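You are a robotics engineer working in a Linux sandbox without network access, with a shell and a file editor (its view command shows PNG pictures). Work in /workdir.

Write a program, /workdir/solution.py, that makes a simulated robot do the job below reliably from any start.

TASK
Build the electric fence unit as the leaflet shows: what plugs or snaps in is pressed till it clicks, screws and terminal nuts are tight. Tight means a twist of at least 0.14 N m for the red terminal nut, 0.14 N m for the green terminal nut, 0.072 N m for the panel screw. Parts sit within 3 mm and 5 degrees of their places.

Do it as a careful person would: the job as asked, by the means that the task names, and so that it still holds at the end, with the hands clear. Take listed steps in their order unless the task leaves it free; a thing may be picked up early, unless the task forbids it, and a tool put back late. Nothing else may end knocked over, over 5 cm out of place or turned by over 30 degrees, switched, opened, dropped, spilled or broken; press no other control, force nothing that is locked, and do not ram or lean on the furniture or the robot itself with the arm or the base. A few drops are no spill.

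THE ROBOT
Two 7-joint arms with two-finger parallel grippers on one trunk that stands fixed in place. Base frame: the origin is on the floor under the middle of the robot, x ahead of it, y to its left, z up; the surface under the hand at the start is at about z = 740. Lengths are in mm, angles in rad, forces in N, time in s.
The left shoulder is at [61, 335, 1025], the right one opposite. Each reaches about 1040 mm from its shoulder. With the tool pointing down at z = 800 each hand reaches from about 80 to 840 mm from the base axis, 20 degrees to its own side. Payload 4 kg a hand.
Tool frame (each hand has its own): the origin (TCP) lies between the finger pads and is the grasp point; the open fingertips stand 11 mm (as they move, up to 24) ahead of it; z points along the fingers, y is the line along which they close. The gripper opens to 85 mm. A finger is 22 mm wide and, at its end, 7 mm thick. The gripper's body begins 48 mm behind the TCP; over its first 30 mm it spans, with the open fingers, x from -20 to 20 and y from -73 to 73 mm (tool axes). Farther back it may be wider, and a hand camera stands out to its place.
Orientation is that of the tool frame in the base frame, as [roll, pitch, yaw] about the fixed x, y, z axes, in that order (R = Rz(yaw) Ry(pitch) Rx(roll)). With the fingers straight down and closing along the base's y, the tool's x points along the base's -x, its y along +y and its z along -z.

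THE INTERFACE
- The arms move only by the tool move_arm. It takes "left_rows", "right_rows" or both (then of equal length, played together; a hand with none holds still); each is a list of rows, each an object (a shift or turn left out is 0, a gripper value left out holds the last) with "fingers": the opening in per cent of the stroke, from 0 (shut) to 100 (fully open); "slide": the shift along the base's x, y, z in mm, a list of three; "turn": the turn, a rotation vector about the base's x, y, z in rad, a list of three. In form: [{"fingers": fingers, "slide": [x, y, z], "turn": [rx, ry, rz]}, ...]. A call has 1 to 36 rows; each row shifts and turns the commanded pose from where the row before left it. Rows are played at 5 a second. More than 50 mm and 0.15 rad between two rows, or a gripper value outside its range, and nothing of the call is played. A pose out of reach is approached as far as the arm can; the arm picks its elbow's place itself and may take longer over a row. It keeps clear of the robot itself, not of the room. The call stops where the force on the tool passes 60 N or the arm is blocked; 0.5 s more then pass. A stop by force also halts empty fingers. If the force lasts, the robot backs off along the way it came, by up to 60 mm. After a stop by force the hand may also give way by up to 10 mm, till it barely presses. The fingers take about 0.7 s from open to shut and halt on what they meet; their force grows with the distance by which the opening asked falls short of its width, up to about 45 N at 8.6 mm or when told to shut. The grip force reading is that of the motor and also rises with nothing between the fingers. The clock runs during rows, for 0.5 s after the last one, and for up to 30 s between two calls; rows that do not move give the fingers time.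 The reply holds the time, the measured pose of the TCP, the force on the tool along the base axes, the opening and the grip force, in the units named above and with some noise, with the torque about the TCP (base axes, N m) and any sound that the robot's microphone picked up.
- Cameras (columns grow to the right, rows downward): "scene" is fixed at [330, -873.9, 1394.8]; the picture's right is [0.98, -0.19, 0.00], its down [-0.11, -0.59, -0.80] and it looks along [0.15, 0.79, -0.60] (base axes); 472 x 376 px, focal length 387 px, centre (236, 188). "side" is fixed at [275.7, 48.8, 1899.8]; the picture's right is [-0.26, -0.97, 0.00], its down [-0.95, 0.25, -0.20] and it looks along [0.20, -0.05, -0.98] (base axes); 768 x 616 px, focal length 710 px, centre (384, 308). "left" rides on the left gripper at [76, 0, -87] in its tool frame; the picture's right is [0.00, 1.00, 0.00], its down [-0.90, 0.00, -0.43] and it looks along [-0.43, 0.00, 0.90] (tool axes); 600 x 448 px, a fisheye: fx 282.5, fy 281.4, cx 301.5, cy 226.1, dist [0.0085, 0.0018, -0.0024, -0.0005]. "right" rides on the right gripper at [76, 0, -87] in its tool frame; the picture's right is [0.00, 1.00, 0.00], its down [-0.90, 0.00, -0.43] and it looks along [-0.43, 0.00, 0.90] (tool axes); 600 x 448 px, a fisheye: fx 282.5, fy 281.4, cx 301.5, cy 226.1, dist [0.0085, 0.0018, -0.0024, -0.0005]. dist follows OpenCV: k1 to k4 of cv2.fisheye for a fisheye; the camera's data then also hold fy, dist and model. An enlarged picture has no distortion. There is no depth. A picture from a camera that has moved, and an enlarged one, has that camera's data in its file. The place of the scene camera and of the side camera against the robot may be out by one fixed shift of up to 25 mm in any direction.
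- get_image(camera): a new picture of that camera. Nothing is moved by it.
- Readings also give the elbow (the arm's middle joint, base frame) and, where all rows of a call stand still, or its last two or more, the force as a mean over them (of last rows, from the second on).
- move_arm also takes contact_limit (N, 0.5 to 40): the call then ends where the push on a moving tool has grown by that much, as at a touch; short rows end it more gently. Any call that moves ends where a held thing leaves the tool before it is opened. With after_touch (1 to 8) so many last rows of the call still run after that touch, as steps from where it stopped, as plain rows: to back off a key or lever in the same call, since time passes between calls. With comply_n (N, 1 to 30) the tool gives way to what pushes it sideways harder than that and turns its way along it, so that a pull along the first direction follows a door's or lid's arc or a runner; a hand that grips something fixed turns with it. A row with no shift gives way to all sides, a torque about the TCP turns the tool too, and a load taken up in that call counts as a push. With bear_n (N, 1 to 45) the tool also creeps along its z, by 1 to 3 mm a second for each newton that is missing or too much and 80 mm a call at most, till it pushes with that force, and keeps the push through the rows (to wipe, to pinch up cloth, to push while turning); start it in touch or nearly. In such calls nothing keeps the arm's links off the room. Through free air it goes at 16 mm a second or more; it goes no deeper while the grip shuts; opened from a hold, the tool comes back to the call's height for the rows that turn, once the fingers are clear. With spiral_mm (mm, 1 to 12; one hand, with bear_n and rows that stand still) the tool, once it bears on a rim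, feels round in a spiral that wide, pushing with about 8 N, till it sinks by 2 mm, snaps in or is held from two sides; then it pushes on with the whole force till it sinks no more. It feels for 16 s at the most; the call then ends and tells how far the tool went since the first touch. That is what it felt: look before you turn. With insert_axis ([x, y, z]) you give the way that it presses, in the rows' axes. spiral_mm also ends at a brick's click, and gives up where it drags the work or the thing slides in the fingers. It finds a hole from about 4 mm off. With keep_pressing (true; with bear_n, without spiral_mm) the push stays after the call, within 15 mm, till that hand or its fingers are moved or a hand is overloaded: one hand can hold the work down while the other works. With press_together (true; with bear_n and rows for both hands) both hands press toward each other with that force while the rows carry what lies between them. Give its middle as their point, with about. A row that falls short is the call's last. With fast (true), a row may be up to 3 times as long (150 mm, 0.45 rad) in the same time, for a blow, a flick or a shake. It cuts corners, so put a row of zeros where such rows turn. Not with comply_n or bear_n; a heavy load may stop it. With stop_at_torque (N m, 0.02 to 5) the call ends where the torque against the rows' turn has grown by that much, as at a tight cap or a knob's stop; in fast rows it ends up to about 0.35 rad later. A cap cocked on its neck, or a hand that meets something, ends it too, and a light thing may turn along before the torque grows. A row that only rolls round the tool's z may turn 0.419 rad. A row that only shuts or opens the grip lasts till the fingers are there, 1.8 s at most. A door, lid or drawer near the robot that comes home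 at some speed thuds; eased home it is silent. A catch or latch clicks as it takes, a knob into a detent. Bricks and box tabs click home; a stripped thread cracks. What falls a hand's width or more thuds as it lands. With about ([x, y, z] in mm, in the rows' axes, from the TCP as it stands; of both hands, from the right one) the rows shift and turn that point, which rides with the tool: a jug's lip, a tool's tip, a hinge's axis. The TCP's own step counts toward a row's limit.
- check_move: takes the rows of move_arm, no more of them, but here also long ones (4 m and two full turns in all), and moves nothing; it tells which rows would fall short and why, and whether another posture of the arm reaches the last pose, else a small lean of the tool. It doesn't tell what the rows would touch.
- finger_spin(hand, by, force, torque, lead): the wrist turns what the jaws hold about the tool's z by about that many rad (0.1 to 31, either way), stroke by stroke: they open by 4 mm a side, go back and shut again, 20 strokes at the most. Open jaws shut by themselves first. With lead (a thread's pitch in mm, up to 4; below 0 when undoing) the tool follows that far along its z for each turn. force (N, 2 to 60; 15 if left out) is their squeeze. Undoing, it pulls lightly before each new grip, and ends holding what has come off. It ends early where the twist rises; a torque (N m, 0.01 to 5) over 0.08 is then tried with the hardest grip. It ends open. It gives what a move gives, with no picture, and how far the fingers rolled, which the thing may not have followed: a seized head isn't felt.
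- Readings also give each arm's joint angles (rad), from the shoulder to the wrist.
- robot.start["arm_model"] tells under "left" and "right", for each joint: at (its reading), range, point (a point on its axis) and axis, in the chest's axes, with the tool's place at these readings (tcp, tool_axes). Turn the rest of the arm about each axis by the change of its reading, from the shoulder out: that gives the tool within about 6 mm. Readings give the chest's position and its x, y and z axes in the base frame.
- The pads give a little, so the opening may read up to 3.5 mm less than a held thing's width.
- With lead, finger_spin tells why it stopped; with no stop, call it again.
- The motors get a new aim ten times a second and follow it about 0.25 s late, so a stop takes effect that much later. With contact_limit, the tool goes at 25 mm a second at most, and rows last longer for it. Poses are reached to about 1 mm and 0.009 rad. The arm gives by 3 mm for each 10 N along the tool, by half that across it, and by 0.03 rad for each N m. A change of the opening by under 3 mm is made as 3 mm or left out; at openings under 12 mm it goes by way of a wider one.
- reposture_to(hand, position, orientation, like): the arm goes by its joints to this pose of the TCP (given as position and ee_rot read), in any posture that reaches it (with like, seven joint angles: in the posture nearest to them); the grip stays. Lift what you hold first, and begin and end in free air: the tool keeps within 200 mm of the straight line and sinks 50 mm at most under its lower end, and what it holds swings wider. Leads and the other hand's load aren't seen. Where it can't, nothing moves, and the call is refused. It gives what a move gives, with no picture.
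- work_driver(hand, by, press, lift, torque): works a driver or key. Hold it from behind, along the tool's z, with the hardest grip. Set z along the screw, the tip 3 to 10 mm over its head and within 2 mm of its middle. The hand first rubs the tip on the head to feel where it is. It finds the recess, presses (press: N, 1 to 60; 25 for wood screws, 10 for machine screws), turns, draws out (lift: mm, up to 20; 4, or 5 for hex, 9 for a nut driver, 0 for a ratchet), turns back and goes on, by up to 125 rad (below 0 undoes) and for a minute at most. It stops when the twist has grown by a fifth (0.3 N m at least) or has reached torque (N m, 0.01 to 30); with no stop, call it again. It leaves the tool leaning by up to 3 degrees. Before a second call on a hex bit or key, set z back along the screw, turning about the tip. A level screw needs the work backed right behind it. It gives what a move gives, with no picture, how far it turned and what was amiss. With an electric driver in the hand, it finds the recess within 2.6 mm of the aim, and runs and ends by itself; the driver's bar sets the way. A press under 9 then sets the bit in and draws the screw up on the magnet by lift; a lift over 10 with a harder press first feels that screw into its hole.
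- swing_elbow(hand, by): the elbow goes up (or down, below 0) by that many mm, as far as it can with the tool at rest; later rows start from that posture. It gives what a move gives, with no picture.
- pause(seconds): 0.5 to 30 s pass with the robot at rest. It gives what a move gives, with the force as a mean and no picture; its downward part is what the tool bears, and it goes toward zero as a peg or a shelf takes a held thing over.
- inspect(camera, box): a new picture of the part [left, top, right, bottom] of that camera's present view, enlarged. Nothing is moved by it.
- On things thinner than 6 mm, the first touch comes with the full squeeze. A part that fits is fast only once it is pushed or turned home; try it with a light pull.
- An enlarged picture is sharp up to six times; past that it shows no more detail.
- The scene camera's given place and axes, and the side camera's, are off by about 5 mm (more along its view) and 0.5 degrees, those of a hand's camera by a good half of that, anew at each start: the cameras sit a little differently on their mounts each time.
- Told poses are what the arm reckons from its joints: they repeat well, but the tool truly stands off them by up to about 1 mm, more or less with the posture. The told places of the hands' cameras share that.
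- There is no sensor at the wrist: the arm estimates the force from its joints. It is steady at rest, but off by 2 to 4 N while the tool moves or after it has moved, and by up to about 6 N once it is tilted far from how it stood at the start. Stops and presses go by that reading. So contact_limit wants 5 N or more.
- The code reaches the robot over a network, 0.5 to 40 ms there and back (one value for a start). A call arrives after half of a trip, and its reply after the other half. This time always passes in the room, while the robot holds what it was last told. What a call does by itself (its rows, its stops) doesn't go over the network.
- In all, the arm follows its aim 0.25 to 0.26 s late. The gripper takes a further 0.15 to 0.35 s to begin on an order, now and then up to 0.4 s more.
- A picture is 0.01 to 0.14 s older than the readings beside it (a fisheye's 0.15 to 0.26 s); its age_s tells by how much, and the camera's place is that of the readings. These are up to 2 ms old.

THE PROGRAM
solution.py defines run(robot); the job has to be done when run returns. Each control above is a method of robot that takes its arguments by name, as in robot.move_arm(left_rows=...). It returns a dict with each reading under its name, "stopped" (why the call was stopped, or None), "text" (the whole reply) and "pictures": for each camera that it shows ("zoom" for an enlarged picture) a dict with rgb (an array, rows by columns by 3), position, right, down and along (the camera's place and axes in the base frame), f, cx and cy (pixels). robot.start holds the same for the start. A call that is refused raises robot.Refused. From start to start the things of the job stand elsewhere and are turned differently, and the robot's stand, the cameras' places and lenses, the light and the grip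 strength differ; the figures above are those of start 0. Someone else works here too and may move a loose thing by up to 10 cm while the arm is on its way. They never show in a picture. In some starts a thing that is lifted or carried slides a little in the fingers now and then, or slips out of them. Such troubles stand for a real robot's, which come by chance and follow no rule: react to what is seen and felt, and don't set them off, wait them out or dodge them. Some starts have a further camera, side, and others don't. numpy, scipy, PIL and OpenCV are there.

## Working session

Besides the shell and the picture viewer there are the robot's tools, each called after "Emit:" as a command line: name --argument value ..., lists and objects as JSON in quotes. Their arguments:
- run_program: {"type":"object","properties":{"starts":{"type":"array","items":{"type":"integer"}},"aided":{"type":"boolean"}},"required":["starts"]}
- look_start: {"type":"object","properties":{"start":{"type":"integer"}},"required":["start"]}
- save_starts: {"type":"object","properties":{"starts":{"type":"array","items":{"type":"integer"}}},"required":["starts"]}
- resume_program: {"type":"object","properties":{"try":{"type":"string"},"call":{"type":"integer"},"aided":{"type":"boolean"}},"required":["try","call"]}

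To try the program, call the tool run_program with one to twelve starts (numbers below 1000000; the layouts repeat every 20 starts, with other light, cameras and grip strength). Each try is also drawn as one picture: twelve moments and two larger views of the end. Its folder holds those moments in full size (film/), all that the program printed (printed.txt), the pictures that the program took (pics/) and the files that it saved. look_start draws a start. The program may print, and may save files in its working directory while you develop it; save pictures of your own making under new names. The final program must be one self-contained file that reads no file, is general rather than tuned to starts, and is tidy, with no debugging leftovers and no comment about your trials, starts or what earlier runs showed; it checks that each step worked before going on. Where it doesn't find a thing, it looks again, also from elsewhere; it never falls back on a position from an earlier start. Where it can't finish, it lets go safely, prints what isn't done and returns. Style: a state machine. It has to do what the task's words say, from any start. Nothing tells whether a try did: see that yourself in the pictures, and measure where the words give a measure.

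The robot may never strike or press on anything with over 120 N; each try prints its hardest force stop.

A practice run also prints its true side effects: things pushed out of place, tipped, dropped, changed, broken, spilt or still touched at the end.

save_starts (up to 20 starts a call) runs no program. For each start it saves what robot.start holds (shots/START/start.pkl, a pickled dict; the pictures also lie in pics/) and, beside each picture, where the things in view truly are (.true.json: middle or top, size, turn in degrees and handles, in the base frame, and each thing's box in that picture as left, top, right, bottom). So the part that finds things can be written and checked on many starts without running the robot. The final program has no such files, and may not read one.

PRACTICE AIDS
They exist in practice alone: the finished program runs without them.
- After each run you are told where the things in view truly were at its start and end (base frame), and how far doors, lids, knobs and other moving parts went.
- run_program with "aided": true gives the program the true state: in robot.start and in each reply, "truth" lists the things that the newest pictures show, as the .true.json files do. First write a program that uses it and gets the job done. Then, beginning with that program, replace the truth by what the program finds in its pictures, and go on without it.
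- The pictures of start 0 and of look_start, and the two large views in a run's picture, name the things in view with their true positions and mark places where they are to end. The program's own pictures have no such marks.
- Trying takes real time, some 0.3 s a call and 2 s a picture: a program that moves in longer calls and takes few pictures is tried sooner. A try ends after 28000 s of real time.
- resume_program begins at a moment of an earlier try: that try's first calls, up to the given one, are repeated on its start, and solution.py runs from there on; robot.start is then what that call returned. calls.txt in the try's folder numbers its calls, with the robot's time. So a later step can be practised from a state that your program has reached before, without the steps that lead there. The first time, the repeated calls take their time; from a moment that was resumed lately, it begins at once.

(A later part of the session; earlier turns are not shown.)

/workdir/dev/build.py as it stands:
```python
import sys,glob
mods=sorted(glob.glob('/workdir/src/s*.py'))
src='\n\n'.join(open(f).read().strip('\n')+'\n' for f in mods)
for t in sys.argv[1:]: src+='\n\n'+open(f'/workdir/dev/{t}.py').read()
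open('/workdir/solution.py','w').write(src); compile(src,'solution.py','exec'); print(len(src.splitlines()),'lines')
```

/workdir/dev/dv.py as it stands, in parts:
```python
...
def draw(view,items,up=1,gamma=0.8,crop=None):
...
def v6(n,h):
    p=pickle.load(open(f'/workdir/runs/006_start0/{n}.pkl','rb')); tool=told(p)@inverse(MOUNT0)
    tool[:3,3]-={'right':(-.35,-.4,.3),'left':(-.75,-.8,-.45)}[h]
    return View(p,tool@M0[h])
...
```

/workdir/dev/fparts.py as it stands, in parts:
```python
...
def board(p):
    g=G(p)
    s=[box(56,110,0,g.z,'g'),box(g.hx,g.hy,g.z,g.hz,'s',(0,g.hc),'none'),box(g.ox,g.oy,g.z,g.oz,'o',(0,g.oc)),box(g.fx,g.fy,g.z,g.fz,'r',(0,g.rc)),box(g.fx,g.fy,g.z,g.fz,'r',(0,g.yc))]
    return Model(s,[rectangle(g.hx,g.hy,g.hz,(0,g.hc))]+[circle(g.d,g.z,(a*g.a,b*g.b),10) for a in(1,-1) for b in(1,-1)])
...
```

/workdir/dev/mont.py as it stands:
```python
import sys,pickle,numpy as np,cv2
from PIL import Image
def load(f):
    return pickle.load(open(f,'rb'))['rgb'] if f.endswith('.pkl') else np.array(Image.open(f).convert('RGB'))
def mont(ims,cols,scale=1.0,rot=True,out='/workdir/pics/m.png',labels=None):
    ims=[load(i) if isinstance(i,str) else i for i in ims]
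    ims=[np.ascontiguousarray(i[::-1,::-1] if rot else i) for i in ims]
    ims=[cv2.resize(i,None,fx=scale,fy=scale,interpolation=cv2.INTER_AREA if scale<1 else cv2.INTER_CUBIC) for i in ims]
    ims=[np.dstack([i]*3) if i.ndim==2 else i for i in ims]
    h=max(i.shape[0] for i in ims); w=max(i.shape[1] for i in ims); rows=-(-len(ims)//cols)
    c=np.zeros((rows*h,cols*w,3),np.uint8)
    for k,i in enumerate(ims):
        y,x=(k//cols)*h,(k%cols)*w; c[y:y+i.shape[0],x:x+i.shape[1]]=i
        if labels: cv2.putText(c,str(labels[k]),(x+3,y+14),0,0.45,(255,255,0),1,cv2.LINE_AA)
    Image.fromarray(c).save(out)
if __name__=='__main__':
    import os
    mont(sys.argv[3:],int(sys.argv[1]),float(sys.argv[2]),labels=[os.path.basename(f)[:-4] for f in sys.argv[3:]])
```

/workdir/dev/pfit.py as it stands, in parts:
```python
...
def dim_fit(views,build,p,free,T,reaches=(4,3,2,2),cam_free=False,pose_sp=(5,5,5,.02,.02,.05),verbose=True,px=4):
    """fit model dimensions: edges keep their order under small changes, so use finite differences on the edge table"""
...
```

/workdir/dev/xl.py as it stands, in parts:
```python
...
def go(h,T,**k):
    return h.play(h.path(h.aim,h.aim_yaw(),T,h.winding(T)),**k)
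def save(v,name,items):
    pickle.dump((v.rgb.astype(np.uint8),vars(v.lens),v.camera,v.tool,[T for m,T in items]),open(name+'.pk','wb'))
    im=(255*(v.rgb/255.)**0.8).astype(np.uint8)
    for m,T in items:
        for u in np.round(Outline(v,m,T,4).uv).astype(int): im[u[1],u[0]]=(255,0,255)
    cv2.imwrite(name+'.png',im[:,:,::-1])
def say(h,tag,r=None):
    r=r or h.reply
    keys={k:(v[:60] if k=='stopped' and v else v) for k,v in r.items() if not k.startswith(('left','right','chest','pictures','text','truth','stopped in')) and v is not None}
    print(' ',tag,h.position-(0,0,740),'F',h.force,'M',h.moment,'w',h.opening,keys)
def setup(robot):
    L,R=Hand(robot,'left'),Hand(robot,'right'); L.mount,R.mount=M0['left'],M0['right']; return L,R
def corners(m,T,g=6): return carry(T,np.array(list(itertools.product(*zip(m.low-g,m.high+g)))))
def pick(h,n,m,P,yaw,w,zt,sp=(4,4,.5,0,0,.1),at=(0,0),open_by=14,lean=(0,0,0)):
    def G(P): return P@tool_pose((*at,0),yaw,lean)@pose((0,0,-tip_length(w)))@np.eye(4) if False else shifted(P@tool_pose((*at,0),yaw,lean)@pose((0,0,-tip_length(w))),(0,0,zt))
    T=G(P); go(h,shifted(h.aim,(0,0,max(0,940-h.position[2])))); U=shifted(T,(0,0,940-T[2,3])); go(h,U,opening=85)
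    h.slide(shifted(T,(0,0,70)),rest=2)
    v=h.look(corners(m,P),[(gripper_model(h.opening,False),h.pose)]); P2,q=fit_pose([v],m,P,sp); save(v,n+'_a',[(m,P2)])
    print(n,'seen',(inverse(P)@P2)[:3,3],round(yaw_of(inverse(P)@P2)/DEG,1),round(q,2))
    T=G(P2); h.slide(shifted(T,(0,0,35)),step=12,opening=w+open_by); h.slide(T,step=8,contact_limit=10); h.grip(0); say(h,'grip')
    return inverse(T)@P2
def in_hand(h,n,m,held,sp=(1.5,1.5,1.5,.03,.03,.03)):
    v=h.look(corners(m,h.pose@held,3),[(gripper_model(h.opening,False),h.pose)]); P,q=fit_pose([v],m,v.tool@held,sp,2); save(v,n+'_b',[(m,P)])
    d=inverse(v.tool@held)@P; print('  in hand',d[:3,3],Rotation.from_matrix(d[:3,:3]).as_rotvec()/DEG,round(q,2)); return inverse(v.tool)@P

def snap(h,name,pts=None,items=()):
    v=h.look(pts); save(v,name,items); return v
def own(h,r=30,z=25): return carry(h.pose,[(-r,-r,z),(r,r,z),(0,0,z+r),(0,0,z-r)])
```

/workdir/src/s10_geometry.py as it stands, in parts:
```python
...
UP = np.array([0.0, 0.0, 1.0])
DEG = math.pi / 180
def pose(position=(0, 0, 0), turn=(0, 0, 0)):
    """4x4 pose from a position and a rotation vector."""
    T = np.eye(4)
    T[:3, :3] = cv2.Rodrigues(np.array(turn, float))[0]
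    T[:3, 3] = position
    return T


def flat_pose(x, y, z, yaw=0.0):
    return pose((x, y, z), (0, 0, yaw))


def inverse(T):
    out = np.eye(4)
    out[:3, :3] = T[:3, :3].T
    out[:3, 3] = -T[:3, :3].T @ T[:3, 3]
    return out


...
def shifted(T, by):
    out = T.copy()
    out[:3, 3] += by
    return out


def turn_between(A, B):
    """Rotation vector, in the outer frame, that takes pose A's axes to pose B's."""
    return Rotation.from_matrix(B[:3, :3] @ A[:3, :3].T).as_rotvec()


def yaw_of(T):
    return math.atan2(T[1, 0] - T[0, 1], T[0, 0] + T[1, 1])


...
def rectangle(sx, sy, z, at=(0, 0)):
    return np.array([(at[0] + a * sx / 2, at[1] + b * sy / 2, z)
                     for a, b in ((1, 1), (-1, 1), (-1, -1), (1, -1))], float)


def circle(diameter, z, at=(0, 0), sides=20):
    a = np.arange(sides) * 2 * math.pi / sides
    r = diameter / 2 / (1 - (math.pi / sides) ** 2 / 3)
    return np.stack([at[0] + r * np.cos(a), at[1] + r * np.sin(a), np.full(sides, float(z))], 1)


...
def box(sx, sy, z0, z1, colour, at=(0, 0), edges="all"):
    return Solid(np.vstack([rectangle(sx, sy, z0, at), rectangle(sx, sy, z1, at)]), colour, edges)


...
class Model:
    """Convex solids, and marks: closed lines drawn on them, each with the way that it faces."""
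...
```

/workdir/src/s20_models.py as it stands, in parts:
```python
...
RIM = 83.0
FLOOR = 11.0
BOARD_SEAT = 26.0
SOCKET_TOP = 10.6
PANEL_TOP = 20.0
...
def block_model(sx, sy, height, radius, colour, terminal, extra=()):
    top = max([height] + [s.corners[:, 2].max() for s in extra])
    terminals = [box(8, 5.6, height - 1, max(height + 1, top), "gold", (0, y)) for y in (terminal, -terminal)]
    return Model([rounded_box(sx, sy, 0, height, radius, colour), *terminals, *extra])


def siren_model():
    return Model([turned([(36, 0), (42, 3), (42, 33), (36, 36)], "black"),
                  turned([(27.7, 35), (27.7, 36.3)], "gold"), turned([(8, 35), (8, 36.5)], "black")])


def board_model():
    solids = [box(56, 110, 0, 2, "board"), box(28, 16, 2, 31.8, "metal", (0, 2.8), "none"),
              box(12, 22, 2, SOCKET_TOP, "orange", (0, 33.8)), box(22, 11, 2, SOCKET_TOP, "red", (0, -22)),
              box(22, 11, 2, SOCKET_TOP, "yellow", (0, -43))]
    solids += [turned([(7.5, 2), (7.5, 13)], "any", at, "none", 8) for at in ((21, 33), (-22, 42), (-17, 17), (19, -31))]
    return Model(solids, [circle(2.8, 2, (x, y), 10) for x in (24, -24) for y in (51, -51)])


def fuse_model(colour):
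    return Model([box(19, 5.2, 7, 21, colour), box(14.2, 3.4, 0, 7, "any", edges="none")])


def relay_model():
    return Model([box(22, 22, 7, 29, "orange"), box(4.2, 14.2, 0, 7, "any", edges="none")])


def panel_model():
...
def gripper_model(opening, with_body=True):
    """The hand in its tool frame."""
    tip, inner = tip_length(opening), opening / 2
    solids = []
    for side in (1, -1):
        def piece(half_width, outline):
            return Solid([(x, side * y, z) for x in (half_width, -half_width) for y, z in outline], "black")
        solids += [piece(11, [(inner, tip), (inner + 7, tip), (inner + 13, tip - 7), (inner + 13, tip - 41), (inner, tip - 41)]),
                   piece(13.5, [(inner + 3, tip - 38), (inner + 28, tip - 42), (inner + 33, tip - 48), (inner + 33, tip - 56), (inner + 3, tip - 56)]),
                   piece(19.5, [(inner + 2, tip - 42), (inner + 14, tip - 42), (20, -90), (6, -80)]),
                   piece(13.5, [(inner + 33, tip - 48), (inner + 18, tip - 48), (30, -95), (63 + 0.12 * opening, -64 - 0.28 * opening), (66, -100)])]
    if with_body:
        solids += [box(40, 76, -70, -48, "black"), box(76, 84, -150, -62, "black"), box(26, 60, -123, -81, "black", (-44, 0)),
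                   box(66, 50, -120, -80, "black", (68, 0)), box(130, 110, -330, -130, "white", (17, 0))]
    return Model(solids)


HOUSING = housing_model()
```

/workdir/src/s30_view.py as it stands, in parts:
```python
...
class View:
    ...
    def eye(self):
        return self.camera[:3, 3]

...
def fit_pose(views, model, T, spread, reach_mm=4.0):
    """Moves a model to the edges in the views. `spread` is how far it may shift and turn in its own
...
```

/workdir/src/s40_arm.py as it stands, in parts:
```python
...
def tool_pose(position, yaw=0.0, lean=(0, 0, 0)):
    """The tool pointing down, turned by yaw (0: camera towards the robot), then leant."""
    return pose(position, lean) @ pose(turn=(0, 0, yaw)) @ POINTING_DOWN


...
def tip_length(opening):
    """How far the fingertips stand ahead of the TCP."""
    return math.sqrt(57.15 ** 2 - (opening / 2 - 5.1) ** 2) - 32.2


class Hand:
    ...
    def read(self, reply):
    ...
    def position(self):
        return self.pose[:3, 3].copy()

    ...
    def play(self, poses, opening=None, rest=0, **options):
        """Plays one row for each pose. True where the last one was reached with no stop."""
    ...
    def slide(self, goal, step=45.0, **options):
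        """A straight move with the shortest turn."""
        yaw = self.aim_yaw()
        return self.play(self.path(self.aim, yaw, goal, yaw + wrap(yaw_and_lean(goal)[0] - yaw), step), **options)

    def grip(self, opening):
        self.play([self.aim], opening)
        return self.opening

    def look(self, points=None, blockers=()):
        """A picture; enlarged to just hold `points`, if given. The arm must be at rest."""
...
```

```bash
cd /workdir/runs/011_start0; python3 ../../dev/mont.py 2 0.9 s0.png s1.png s2.png s3.png; cd ../../dev; cat > t3.py <<'EOF'
from pfit import *
from fit_housing import load,calib
P=dict(ax=40,ay=65,bx=40,by=-5,cx=40,cy=-72,asx=46,asy=77,bsx=38,bsy=62,csx=52,csy=58,fz=24,rx=-40,ry=-68,rdo=48,rdi=43,rz=22,s1x=-16,s1y=85.5,s2x=-64,s2y=-16.5,sd=7,sz=26)
def hs(p):
    g=type('P',(),p); m=[rectangle(170,240,83),rectangle(164,234,83)]
    for k in 'abc': m+=[rectangle(p[k+'sx'],p[k+'sy'],g.fz,(p[k+'x'],p[k+'y']))]
    m+=[circle(g.rdo,g.rz,(g.rx,g.ry),24),circle(g.rdi,g.rz,(g.rx,g.ry),24)]
    m+=[circle(g.sd,g.sz,(x,y),12) for x in (g.s1x,g.s2x) for y in (g.s1y,g.s2y)]
    return Model(HOUSING.solids,m)
H=flat_pose(590,-50,740)
vs=[v6(n,'right') for n in ('h0','h2','h3','h4','h5')]
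for v in vs:
    T,q=fit_pose([v],HOUSING,H,(2,2,2,0,0,.01),3); print(T[:3,3],q); v.camera=H@inverse(T)@v.camera
p,T=dim_fit(vs,hs,P,list(P),H,reaches=(8,5,3,2,2),pose_sp=(0,)*6)
mont([draw(v,[(hs(p),T)]) for v in vs[1:]],2,1,out='/workdir/pics/m1.png')
EOF
python3 t3.py
```

```text
[590.12 -49.49 740.17] 1.0
[589.97 -48.8  741.3 ] 0.9835526315789473
[589.29 -49.44 739.6 ] 0.9684542586750788
[590.05 -48.72 740.1 ] 1.0
[591.05 -50.97 739.24] 1.0
T [590. -50. 740.] 0.0 lean 0.0 mad 0.25 ax=40.51 ay=65.91 bx=40.65 by=-4.04 cx=40.67 cy=-72.29 asx=45.22 asy=77.05 bsx=36.80 bsy=62.85 csx=51.00 csy=58.65 fz=20.72 rx=-40.03 ry=-67.98 rdo=49.46 rdi=43.30 rz=22.66 s1x=-16.10 s1y=86.14 s2x=-64.13 s2y=-15.92 sd=8.28 sz=26.46
```

View /workdir/pics/m.png

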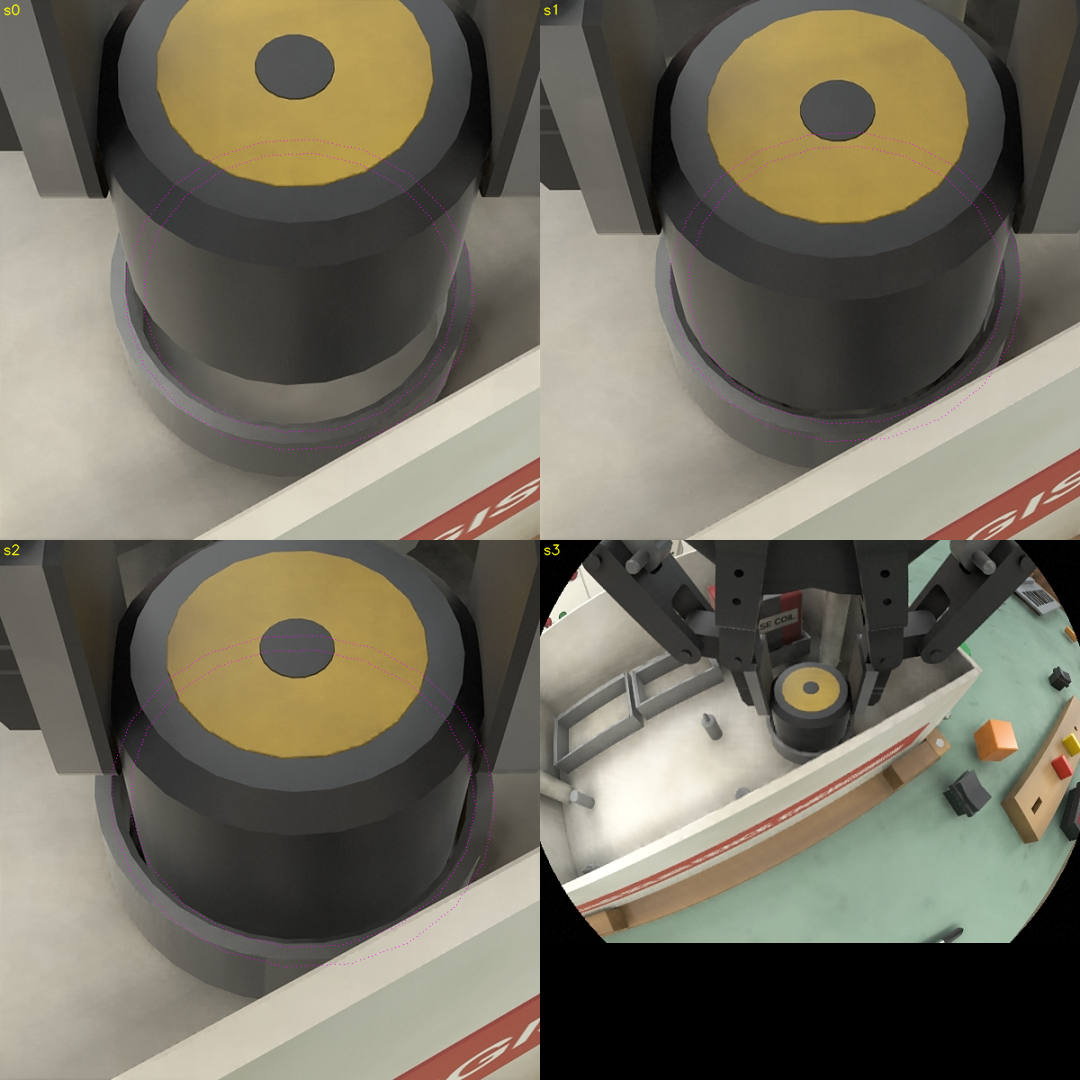

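View /workdir/pics/m1.png

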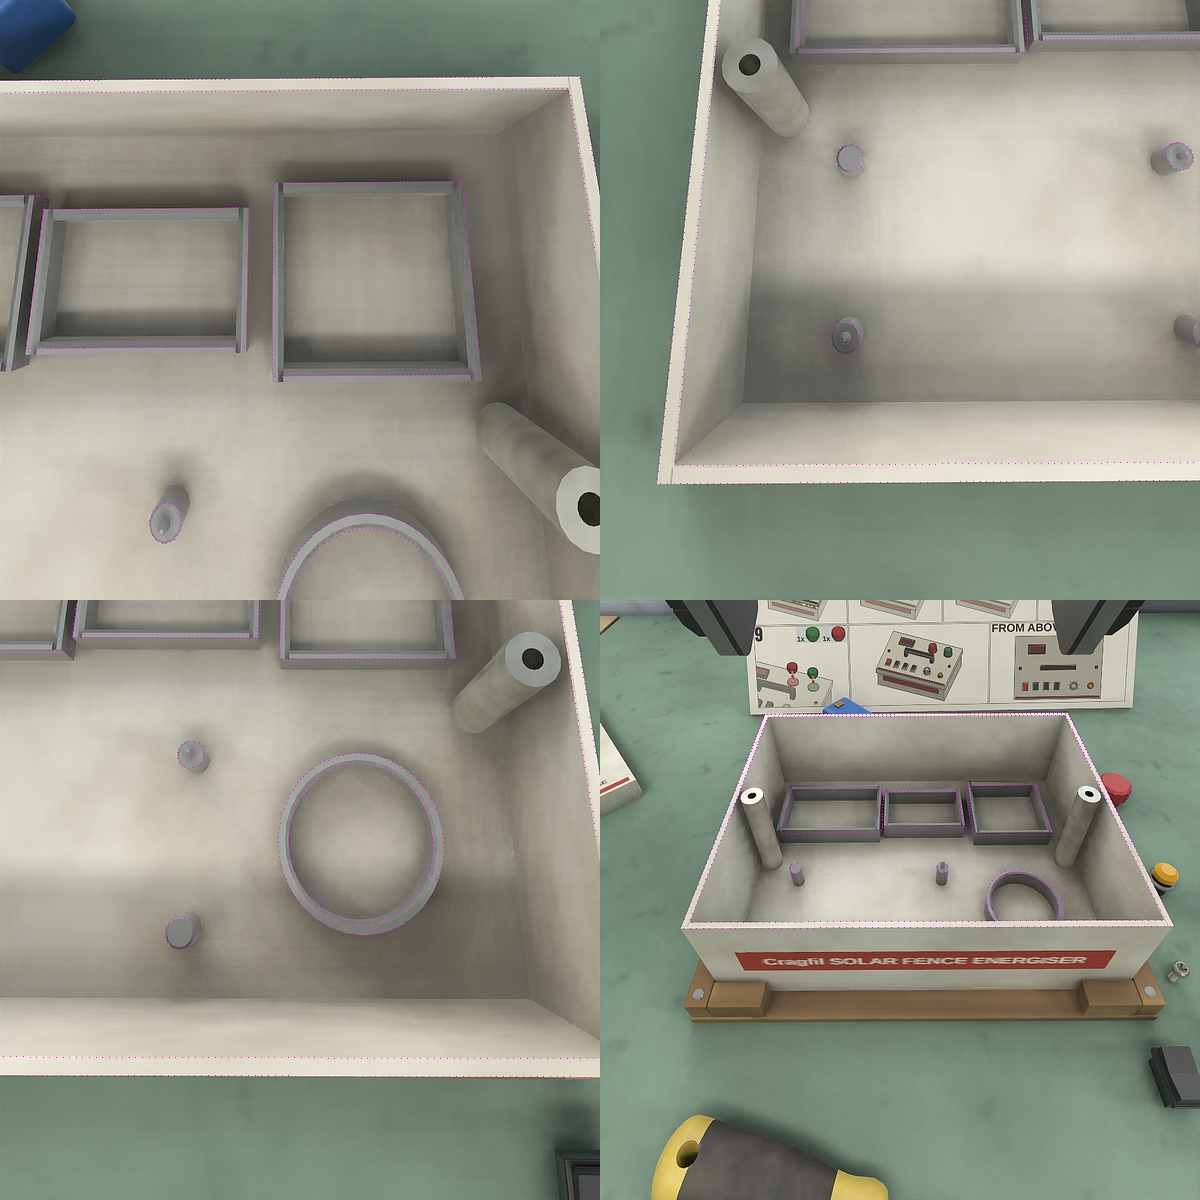

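```bash
cd /workdir; cat > dev/x4.py <<'EOF'
H=flat_pose(590,-50,740)
def run(robot):
    L,R=setup(robot)
    go(L,tool_pose((400,450,1050)))
    for w,yaw,ds in ((41,-math.pi/2,[20.5+d for d in (8,11,14,17,20,23,26,29,32,35,40,47)]),(0,-math.pi/2,(14,20,26,32,36,42,50,58)),(41,0,(9,12,14.5,17,20.5,25,33)),(41,-math.pi,(20.5,25,33,40))):
        go(R,tool_pose((590-82+ds[0],-30,740+125),yaw),opening=w,rest=2)
        for d in ds:
            T=tool_pose((590-82+d,-30,740+112),yaw); R.slide(T,rest=1)
            R.slide(shifted(T,(0,0,-72)),step=6,contact_limit=5)
            print(w,round(yaw,1),'d',round(R.position[0]-508,1),'d-w/2',round(R.position[0]-508-R.opening/2,1),'rim at tool z',round(R.position[2]-823,1),'behind tip',round(823-R.position[2]+tip_length(R.opening),1),bool(R.reply['stopped']))
            R.slide(T)
EOF
python3 dev/build.py xl x4
```

```text
636 lines
```

Emit:
run_program --starts '[0]'

```text
start 0: the program ran to its end; ended at 170 s after 100 calls; force stops 0; side effects: none; picture: runs/012_start0/film.png
truly, at the start (base frame, mm): battery pack middle [439.0, 191.0, 767.0], turned 95.0 degrees; pulse capacitor middle [723.0, 9.0, 764.0], turned 47.0 degrees; pulse transformer middle [665.0, -491.0, 766.0], turned -16.0 degrees; round siren middle [413.0, -490.0, 758.0], turned -80.0 degrees; control board middle [418.0, 337.0, 756.0], turned 69.0 degrees; fence unit panel middle [648.0, 346.0, 766.0], turned -47.0 degrees; plug-in relay middle [474.0, -225.0, 754.0], turned -34.0 degrees; red fuse middle [415.0, -275.0, 759.0], turned -90.0 degrees; yellow fuse middle [415.0, -315.0, 759.0], turned -90.0 degrees; panel screw middle [594.0, -470.0, 748.0], turned -163.0 degrees; rocker switch middle [619.0,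 -423.0, 752.0], turned 12.0 degrees; rocker switch middle [606.0, -368.0, 752.0], turned -163.0 degrees; rocker switch middle [462.0, -178.0, 752.0], turned -90.0 degrees; rocker switch middle [463.0, -418.0, 752.0], turned 128.0 degrees; voltage display middle [365.0, -282.0, 750.0], turned 102.0 degrees; pulse lamp middle [573.0, -222.0, 752.0], turned 73.0 degrees
truly, at the end (base frame, mm): battery pack middle [439.0, 191.0, 767.0], turned 95.0 degrees; pulse capacitor middle [723.0, 9.0, 764.0], turned 47.0 degrees; pulse transformer middle [665.0, -491.0, 766.0], turned -16.0 degrees; round siren middle [413.0, -490.0, 758.0], turned -80.0 degrees; control board middle [418.0, 337.0, 756.0], turned 69.0 degrees; fence unit panel middle [648.0, 346.0, 766.0], turned -47.0 degrees; plug-in relay middle [474.0, -225.0, 754.0], turned -34.0 degrees; red fuse middle [415.0, -275.0, 759.0], turned -90.0 degrees; yellow fuse middle [415.0, -315.0, 759.0], turned -90.0 degrees; panel screw middle [594.0, -470.0, 748.0], turned -163.0 degrees; rocker switch middle [619.0, -423.0, 752.0], turned 12.0 degrees; rocker switch middle [606.0, -368.0, 752.0], turned -163.0 degrees; rocker switch middle [462.0, -178.0, 752.0], turned -90.0 degrees; rocker switch middle [463.0, -418.0, 752.0], turned 128.0 degrees; voltage display middle [365.0, -282.0, 750.0], turned 102.0 degrees; pulse lamp middle [573.0, -222.0, 752.0], turned 73.0 degrees
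41 -1.6 d 29.2 d-w/2 8.4 rim at tool z 16.9 behind tip 5.9 True
41 -1.6 d 31.2 d-w/2 10.4 rim at tool z 17.1 behind tip 5.7 True
41 -1.6 d 34.3 d-w/2 13.5 rim at tool z -11.6 behind tip 34.4 True
41 -1.6 d 38.1 d-w/2 17.3 rim at tool z -17.3 behind tip 40.1 True
41 -1.6 d 40.5 d-w/2 19.7 rim at tool z -18.5 behind tip 41.3 True
41 -1.6 d 43.4 d-w/2 22.8 rim at tool z -20.2 behind tip 43.0 True
41 -1.6 d 46.2 d-w/2 25.4 rim at tool z -21.4 behind tip 44.2 True
41 -1.6 d 49.6 d-w/2 29.0 rim at tool z -24.0 behind tip 46.8 True
41 -1.6 d 53.9 d-w/2 33.3 rim at tool z -34.0 behind tip 56.8 True
41 -1.6 d 55.0 d-w/2 34.4 rim at tool z -37.5 behind tip 60.3 True
41 -1.6 d 58.9 d-w/2 38.1 rim at tool z -43.3 behind tip 66.1 False
41 -1.6 d 65.5 d-w/2 44.7 rim at tool z -43.0 behind tip 65.8 False
0 -1.6 d 13.1 d-w/2 13.1 rim at tool z -12.7 behind tip 37.4 True
0 -1.6 d 20.6 d-w/2 20.6 rim at tool z -17.8 behind tip 42.5 True
0 -1.6 d 25.3 d-w/2 25.3 rim at tool z -20.0 behind tip 44.7 True
0 -1.6 d 33.5 d-w/2 33.5 rim at tool z -27.9 behind tip 52.6 True
0 -1.6 d 35.0 d-w/2 35.0 rim at tool z -29.8 behind tip 54.5 True
0 -1.6 d 41.6 d-w/2 41.6 rim at tool z -37.9 behind tip 62.6 True
0 -1.6 d 48.9 d-w/2 48.9 rim at tool z -42.4 behind tip 67.1 False
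0 -1.6 d 56.9 d-w/2 56.9 rim at tool z -42.1 behind tip 66.8 False
41 0 d 8.3 d-w/2 -12.3 rim at tool z 23.3 behind tip -0.5 True
41 0 d 12.9 d-w/2 -7.7 rim at tool z -35.2 behind tip 58.0 True
41 0 d 14.9 d-w/2 -5.7 rim at tool z -39.0 behind tip 61.8 True
41 0 d 16.8 d-w/2 -3.8 rim at tool z -38.9 behind tip 61.7 True
41 0 d 20.4 d-w/2 -0.2 rim at tool z -39.3 behind tip 62.1 True
41 0 d 25.5 d-w/2 5.1 rim at tool z -41.0 behind tip 63.9 True
41 0 d 32.7 d-w/2 12.1 rim at tool z -43.4 behind tip 66.2 False
41 -3.1 d 21.3 d-w/2 0.7 rim at tool z -38.9 behind tip 61.7 True
41 -3.1 d 24.9 d-w/2 4.3 rim at tool z -39.3 behind tip 62.1 True
41 -3.1 d 32.6 d-w/2 12.0 rim at tool z -43.4 behind tip 66.2 False
41 -3.1 d 39.9 d-w/2 19.3 rim at tool z -43.0 behind tip 65.8 False
```

```bash
cd /workdir
python3 - <<'EOF'
s=open('src/s20_models.py').read()
s=s.replace('FLOOR = 11.0','FLOOR = 10.0')
s=s.replace('''[(inner, tip), (inner + 7, tip), (inner + 13, tip - 7), (inner + 13, tip - 41), (inner, tip - 41)]),''','''[(inner, tip), (inner + 7.5, tip), (inner + 12.7, tip - 5), (inner + 13.3, tip - 41), (inner, tip - 41)]),''')
s=s.replace('''[(inner + 3, tip - 38), (inner + 28, tip - 42), (inner + 33, tip - 48), (inner + 33, tip - 56), (inner + 3, tip - 56)]),''','''[(inner + 3, tip - 38), (inner + 14, tip - 38.5), (inner + 29, tip - 46), (inner + 33.5, tip - 53), (inner + 3, tip - 56)]),''')
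s=s.replace('''piece(19.5, [(inner + 2, tip - 42), (inner + 14, tip - 42), (20, -90), (6, -80)]),''','''piece(19.5, [(inner + 2, tip - 48), (inner + 14, tip - 48), (20, -90), (6, -80)]),''')
s=s.replace('''[(inner + 33, tip - 48), (inner + 18, tip - 48),''','''[(inner + 33.5, tip - 53), (inner + 18, tip - 48),''')
open('src/s20_models.py','w').write(s)
s=open('src/s40_arm.py').read()
s=s.replace('''    def grip(self, opening):''','''    def trim(self, goal):
        """Brings the tool exactly to a pose nearby. The arm leaves out tiny steps, so it goes by a detour."""
        for _ in range(4):
            miss, turn = goal[:3, 3] - self.position, turn_between(self.pose, goal)
            if np.linalg.norm(miss[:2]) < 0.3 and abs(miss[2]) < 1.0 and np.linalg.norm(turn) < 0.22 * DEG:
                return
            self.aim = self.pose.copy()
            detour = pose(goal[:3, 3] + 2.5 * UP, (0, 0, 1.2 * DEG if np.linalg.norm(turn) > 0.15 * DEG else 0))
            detour[:3, :3] = detour[:3, :3] @ goal[:3, :3]
            self.play([detour, goal], rest=2)

    def grip(self, opening):''')
open('src/s40_arm.py','w').write(s)
s=open('dev/xl.py').read()
s+='''
H=flat_pose(590,-50,740)
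def fit(h,n,m,held,seat,parent=None,depth=13,above=95,f=28,spiral=3):
    pm,PT=parent or (HOUSING,H)
    S=PT@seat; T=S@inverse(held)
    h.slide(shifted(h.aim,(0,0,max(960,T[2,3]+above+10)-h.position[2])),step=30); go(h,shifted(T,(0,0,max(960-T[2,3],above))));h.slide(shifted(T,(0,0,above)),rest=2)
    held=in_hand(h,n,m,held,(1.5,1.5,.4,.02,.02,.02))
    bl=[(m,h.pose@held),(gripper_model(h.opening,False),h.pose)]+([(HOUSING,H)] if pm is not HOUSING and PT[2,3]<790 else [])
    v=h.look(None if pm.high[1]>100 else corners(pm,PT),bl); H2,q=fit_pose([v],pm,PT,(2,2,1.5,0,0,.01),3); save(v,n+'_c',[(pm,H2)])
    print('  parent',H2[:3,3],round(yaw_of(H2)/DEG,2),round(q,2))
    T=H2@seat@inverse(held); print('  goal',T[:3,3]-(0,0,740))
    h.slide(shifted(T,(0,0,depth+5)),step=15,rest=1); h.trim(shifted(T,(0,0,depth+5))); say(h,'over'); h.aim=h.pose.copy(); h.slide(shifted(h.aim,(0,0,-depth-10)),step=3,contact_limit=6); say(h,'touch')
    if h.position[2]-T[2,3]>depth-3 and spiral:
        snap(h,n+'_d',own(h,25,30)); h.play([],rest=4,bear_n=f,spiral_mm=spiral); say(h,'spiral')
    elif f: press(h,f)
    return T
def press(h,f,rows=8,**k):
    h.play([],rest=rows,bear_n=f,**k); say(h,f'bear {f}')
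def leave(h,w):
    h.grip(w); h.slide(shifted(h.aim,(0,0,130)),step=30)
'''
s=s.replace("    def G(P): return P@tool_pose((*at,0),yaw,lean)@pose((0,0,-tip_length(w)))@np.eye(4) if False else shifted(P@tool_pose((*at,0),yaw,lean)@pose((0,0,-tip_length(w))),(0,0,zt))",
"    def G(P): return shifted(P@tool_pose((*at,0),yaw)@pose(turn=(0,pitch,0))@pose((0,0,-tip_length(w))),(0,0,zt))").replace("lean=(0,0,0)):","pitch=0):")
open('dev/xl.py','w').write(s)
EOF
cat > dev/x5.py <<'EOF'
def run(robot):
    L,R=setup(robot)
    go(L,tool_pose((400,450,1050)))
    m=block_model(43.5,50,51.6,2.7,'wine',17,[box(44.4,18,0,53,'black')])
    held=pick(R,'trafo',m,flat_pose(665,-491,740,74*DEG),-math.pi/2,44.4,35); fit(R,'trafo',m,held,flat_pose(40.5,-72,FLOOR),f=10); leave(R,52)
    m=siren_model()
    held=pick(R,'siren',m,flat_pose(413,-490,740,0),0,42,27,sp=(4,4,.5,0,0,0)); fit(R,'siren',m,held,flat_pose(-40,-68,FLOOR,-30*DEG),f=10); leave(R,47)
    go(R,tool_pose((400,-450,1050)))
    m=block_model(38,70,53,4.3,'green',24.2)
    held=pick(L,'bat',m,flat_pose(439,191,740,5*DEG),math.pi/2,38,35); fit(L,'bat',m,held,flat_pose(40.5,66,FLOOR),f=10); leave(L,46)
    bm=board_model(); B=H@flat_pose(-40,35,BOARD_SEAT)
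    held=pick(L,'board',bm,flat_pose(419,337,740,159*DEG),math.pi/2,28,19,at=(0,2.8)); fit(L,'board',bm,held,flat_pose(-40,35,BOARD_SEAT),depth=5,f=10); leave(L,36)
    go(L,tool_pose((600,-20,900),0),opening=85,rest=3); v=L.look(corners(HOUSING,H)); save(v,'end1',[(bm,B)])
    go(L,tool_pose((400,450,1050)))
    m=fuse_model('red')
    held=pick(R,'rf',m,flat_pose(415,-275,749,0),-math.pi/2,19,12); fit(R,'rf',m,held,flat_pose(0,-22,SOCKET_TOP-7),(bm,B),depth=7,above=60); leave(R,25)
    held=pick(R,'yf',m,flat_pose(415,-315,749,0),-math.pi/2,19,12); fit(R,'yf',m,held,flat_pose(0,-43,SOCKET_TOP-7),(bm,B),depth=7,above=60); leave(R,25)
    m=relay_model()
    held=pick(R,'relay',m,flat_pose(474,-225,740,56*DEG),-math.pi/2,22,17); fit(R,'relay',m,held,flat_pose(0,33.8,SOCKET_TOP-7),(bm,B),depth=7,above=60); leave(R,28)
    go(R,tool_pose((600,-20,900),0),opening=85,rest=3); v=R.look(corners(HOUSING,H)); save(v,'end2',[(bm,B)])
    go(R,tool_pose((400,-450,1050)))
    m=panel_model()
    held=pick(L,'panel',m,flat_pose(648,346.5,740,43*DEG),math.pi/2,14.7,36,sp=(4,4,.5,0,0,.03)); fit(L,'panel',m,held,flat_pose(0,0,RIM+3-PANEL_TOP),depth=17,above=70,f=15); leave(L,30)
    go(L,tool_pose((600,-20,960),0),opening=85,rest=3); v=L.look(corners(HOUSING,H)); save(v,'end3',[(m,H@flat_pose(0,0,RIM+3-PANEL_TOP))])
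    go(L,tool_pose((400,450,1050)))
EOF
python3 dev/build.py xl x5
```

```text
681 lines
```

Emit:
run_program --starts '[0]'

```text
start 0: the program ran to its end; ended at 314 s after 181 calls; force stops 0; side effects: none; picture: runs/013_start0/film.png
truly, at the start (base frame, mm): battery pack middle [439.0, 191.0, 767.0], turned 95.0 degrees; pulse capacitor middle [723.0, 9.0, 764.0], turned 47.0 degrees; pulse transformer middle [665.0, -491.0, 766.0], turned -16.0 degrees; round siren middle [413.0, -490.0, 758.0], turned -80.0 degrees; control board middle [418.0, 337.0, 756.0], turned 69.0 degrees; fence unit panel middle [648.0, 346.0, 766.0], turned -47.0 degrees; plug-in relay middle [474.0, -225.0, 754.0], turned -34.0 degrees; red fuse middle [415.0, -275.0, 759.0], turned -90.0 degrees; yellow fuse middle [415.0, -315.0, 759.0], turned -90.0 degrees; panel screw middle [594.0, -470.0, 748.0], turned -163.0 degrees; rocker switch middle [619.0, -423.0, 752.0], turned 12.0 degrees; rocker switch middle [606.0, -368.0, 752.0], turned -163.0 degrees; rocker switch middle [462.0, -178.0, 752.0], turned -90.0 degrees; rocker switch middle [463.0, -418.0, 752.0], turned 128.0 degrees; voltage display middle [365.0, -282.0, 750.0], turned 102.0 degrees; pulse lamp middle [573.0, -222.0, 752.0], turned 73.0 degrees
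truly, at the end (base frame, mm): battery pack middle [631.0, 19.0, 777.0], turned 90.0 degrees; pulse capacitor middle [723.0, 9.0, 764.0], turned 47.0 degrees; pulse transformer middle [631.0, -122.0, 776.0], turned -90.0 degrees; round siren middle [550.0, -117.0, 768.0], turned -110.0 degrees; control board middle [551.0, -15.0, 784.0], turned -90.0 degrees; fence unit panel middle [591.0, -50.0, 834.0], turned -90.0 degrees; plug-in relay middle [551.0, 19.0, 786.0], turned -90.0 degrees; red fuse middle [551.0, -36.0, 782.0], turned -90.0 degrees; yellow fuse middle [552.0, -60.0, 787.0], turned -90.0 degrees; rocker switch middle [619.0, -423.0, 752.0], turned 12.0 degrees; rocker switch middle [606.0, -368.0, 752.0], turned -163.0 degrees; rocker switch middle [462.0, -178.0, 752.0], turned -90.0 degrees; rocker switch middle [463.0, -418.0, 752.0], turned 128.0 degrees; voltage display middle [365.0, -282.0, 750.0], turned 102.0 degrees; pulse lamp middle [573.0, -222.0, 752.0], turned 73.0 degrees; rate knob middle [605.0, -323.0, 748.0], turned -56.0 degrees
F [ 0.7  1.4 -0.8] M [-0.26  0.08  0.13] w 18.8 {'time': 178.7}
  touch [550.8 -30.   73. ] F [-0.2  1.6 -0.1] M [-0.2  -0.17  0.28] w 18.8 {'stopped': 'stopped in row 6 (right hand): the force on the tool changed', 'time': 180.4}
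  spiral [550.3 -30.3  66. ] F [-0.4  1.1  1.3] M [0.2  0.21 0.31] w 18.8 {'stopped': 'stopped in row 4 (right hand): it sank and bears again, or i', 'time': 187.2, 'the right tool went since the first touch': [-0.6, -0.3, -6.3], 'heard': 'snap'}
yf seen [-0.03  0.33 -0.78] 0.0 0.73
  grip [ 415.7 -314.5   45.2] F [ 1.3 -0.4  1.1] M [0.17 0.43 0.25] w 18.8 {'time': 200.9}
  in hand [ 0.06 -0.21  0.03] [ 0.37 -0.36 -0.34] 0.67
  parent [550.68 -14.72 767.77] 0.11 0.91
  goal [550.93 -57.27  68.12]
  over [551.  -57.   80.3] F [-0.8 -1.1  0.2] M [ 0.41 -0.19  0.24] w 18.8 {'time': 210.7}
  touch [551.7 -57.5  74.2] F [-0.9 -0.4  1.6] M [0.19 0.19 0.14] w 18.8 {'stopped': 'stopped in row 6 (right hand): the force on the tool changed', 'time': 212.4}
  spiral [551.7 -57.8  71.4] F [-2.5 -0.2  5.8] M [-0.23  0.12  0.12] w 18.8 {'time': 229.6, 'the right tool went since the first touch': [0.2, -0.1, -2.5]}
relay seen [ 0.43 -0.35 -1.35] 0.2 0.83
  grip [ 475.1 -225.3   40.3] F [ 0.8 -1.3  1.3] M [0.29 0.07 0.29] w 22.0 {'time': 241.9}
  in hand [-0.17 -0.61 -2.45] [1.31 0.15 0.06] 0.98
  parent [551.24 -14.87 766.31] 0.21 0.9
  goal [551.17  20.55  73.98]
  over [550.8  20.9  86.3] F [-0.1  1.1 -1.7] M [-0.03  0.02  0.17] w 22.0 {'time': 254.3}
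  touch [551.1  21.3  78.9] F [-0.6 -0.2  0.6] M [-0.05 -0.07  0.15] w 22.0 {'stopped': 'stopped in row 5 (right hand): the force on the tool changed', 'time': 255.9}
  spiral [550.7  18.1  71.9] F [-0.4  0.1  0.7] M [ 0.1  -0.04  0.08] w 22.0 {'stopped': 'stopped in row 4 (right hand): it sank and bears again, or i', 'time': 266.1, 'the right tool went since the first touch': [-0.2, -3.1, -6.9], 'heard': 'snap'}
panel seen [-0.78 -0.08 -1.53] 0.1 0.98
  grip [648.  346.4  58.5] F [-0.9  1.4 -1.1] M [-0.4  -0.07  0.02] w 16.0 {'time': 287.9}
  in hand [0.04 0.01 0.66] [-0.01 -0.29 -0.02] 0.96
  parent [590. -50. 740.] 0.0 0.0
  goal [590.27 -50.02 126.24]
  over [590.3 -50.2 147.7] F [-0.9 -0.5 -5.2] M [0.07 0.   0.13] w 16.0 {'time': 299.1}
  touch [591.1 -50.  126.6] F [-1.1 -1.4 -3.6] M [ 0.42 -0.2   0.11] w 16.0 {'stopped': 'stopped in row 9 (left hand): the force on the tool changed ', 'time': 301.7}
  bear 15 [590.9 -50.  126.5] F [-2.5  1.  10.5] M [0.31 0.11 0.11] w 16.0 {'time': 303.8}
```

```bash
cd /workdir/runs/013_start0; head -42 printed.txt | sed -e "s/'stopped': 'stopped in row [0-9]* (.* hand): \(the force\|it sank\)[^']*'/\1/; s/ M \[[^]]*\]//" | cut -c1-200; python3 ../../dev/mont.py 4 0.55 bat_b.png end1.png rf_a.png rf_b.png rf_c.png rf_d.png yf_d.png relay_b.png relay_d.png end2.png panel_c.png end3.png; tail -3 calls.txt
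```

```text
trafo seen [0.86 0.16 1.23] -0.2 0.85
  grip [ 664.8 -490.5   58.7] F [-0.9  1.   0.7] w 44.0 {'time': 12.0}
  in hand [ 0.12  0.07 -0.84] [ 0.46 -0.16  0.18] 0.94
  parent [589.71 -49.9  740.23] 0.07 0.97
  goal [ 630.33 -121.46   68.39]
  over [ 630.6 -121.7   85.7] F [-0.1 -0.5 -5.7] w 44.0 {'time': 25.6}
  touch [ 630.2 -121.6   68.7] F [-0.5  0.1 -4.4] w 44.0 {the force, 'time': 27.9}
  bear 10 [ 630.6 -121.3   68.6] F [-4.2 -2.   5. ] w 44.0 {'time': 30.0}
siren seen [-0.09  0.02 -1.39] 0.0 0.86
  grip [ 412.5 -488.8   49. ] F [-0.2  0.4  0.3] w 41.2 {'time': 48.2}
  in hand [ 0.68 -0.07 -0.77] [ 0.03 -0.07  0.55] 0.9
  parent [589.96 -49.64 740.11] 0.08 1.0
  goal [ 549.57 -117.3    60.57]
  over [ 549.6 -117.9   79. ] F [-0.8  0.4  0.3] w 41.2 {'time': 68.4}
  touch [ 549.  -117.3   59.1] F [ 0.1 -0.3  1.2] w 41.2 {the force, 'time': 70.9}
  bear 10 [ 549.2 -117.2   59. ] F [-1.5 -0.4  9.3] w 41.2 {'time': 73.0}
bat seen [ 0.5   1.42 -3.71] 0.4 0.81
  grip [438.7 192.7  53.9] F [-0.2 -1.3 -0.7] w 38.0 {'time': 89.8}
  in hand [-0.17 -0.53  1.52] [-0.51  0.34 -0.04] 0.76
  parent [590.25 -50.15 740.23] 0.08 1.0
  goal [630.48  15.93  66.94]
  over [630.5  16.1  85. ] F [-0.8 -0.4 -4.2] w 38.0 {'time': 102.2}
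  touch [630.7  16.   80.3] F [-1.  -0.3 -3.4] w 38.0 {the force, 'time': 103.7}
  spiral [630.5  21.5  64. ] F [-0.8 -1.2 -3.7] w 38.0 {it sank, 'time': 113.1, 'the left tool went since the first touch': [-0.6, 5.5, -16.0]}
board seen [1.17 0.08 0.07] 0.2 0.89
  grip [417.6 333.7  42.9] F [-1.2 -0.7 -0.6] w 28.0 {'time': 127.5}
  in hand [-0.07 -0.51 -0.28] [ 0.06 -0.01  0.02] 0.93
  parent [590.46 -48.94 740.15] 0.09 0.97
  goal [550.47 -10.65  69.68]
  over [550.8 -10.2  80.2] F [-0.2 -1.  -2.5] w 28.0 {'time': 142.7}
  touch [550.6 -10.1  71. ] F [ 0.  -0.8 -1. ] w 28.0 {the force, 'time': 144.4}
  bear 10 [551.1 -10.4  70.9] F [-2.8  2.1  9.4] w 28.0 {'time': 146.5}
rf seen [-0.11  0.29 -0.37] -0.1 0.52
  grip [ 414.2 -273.4   44.6] F [-0.4  1.1  1.4] w 18.8 {'time': 167.7}
  in hand [ 0.    1.12 -0.41] [ 9.93 -0.04 -0.08] 0.65
  parent [550.53 -14.06 767.6 ] -0.03 0.91
  goal [550.54 -30.75  68.03]
  over [550.3 -30.7  79.8] F [ 0.7  1.4 -0.8] w 18.8 {'time': 178.7}
  touch [550.8 -30.   73. ] F [-0.2  1.6 -0.1] w 18.8 {the force, 'time': 180.4}
  spiral [550.3 -30.3  66. ] F [-0.4  1.1  1.3] w 18.8 {it sank, 'time': 187.2, 'the right tool went since the first touch': [-0.6, -0.3, -6.3], 'heard': 'snap'}
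yf seen [-0.03  0.33 -0.78] 0.0 0.73
  grip [ 415.7 -314.5   45.2] F [ 1.3 -0.4  1.1] w 18.8 {'time': 200.9}
179 311.0 s move_arm
180 311.0 s inspect
181 314.1 s move_arm
```

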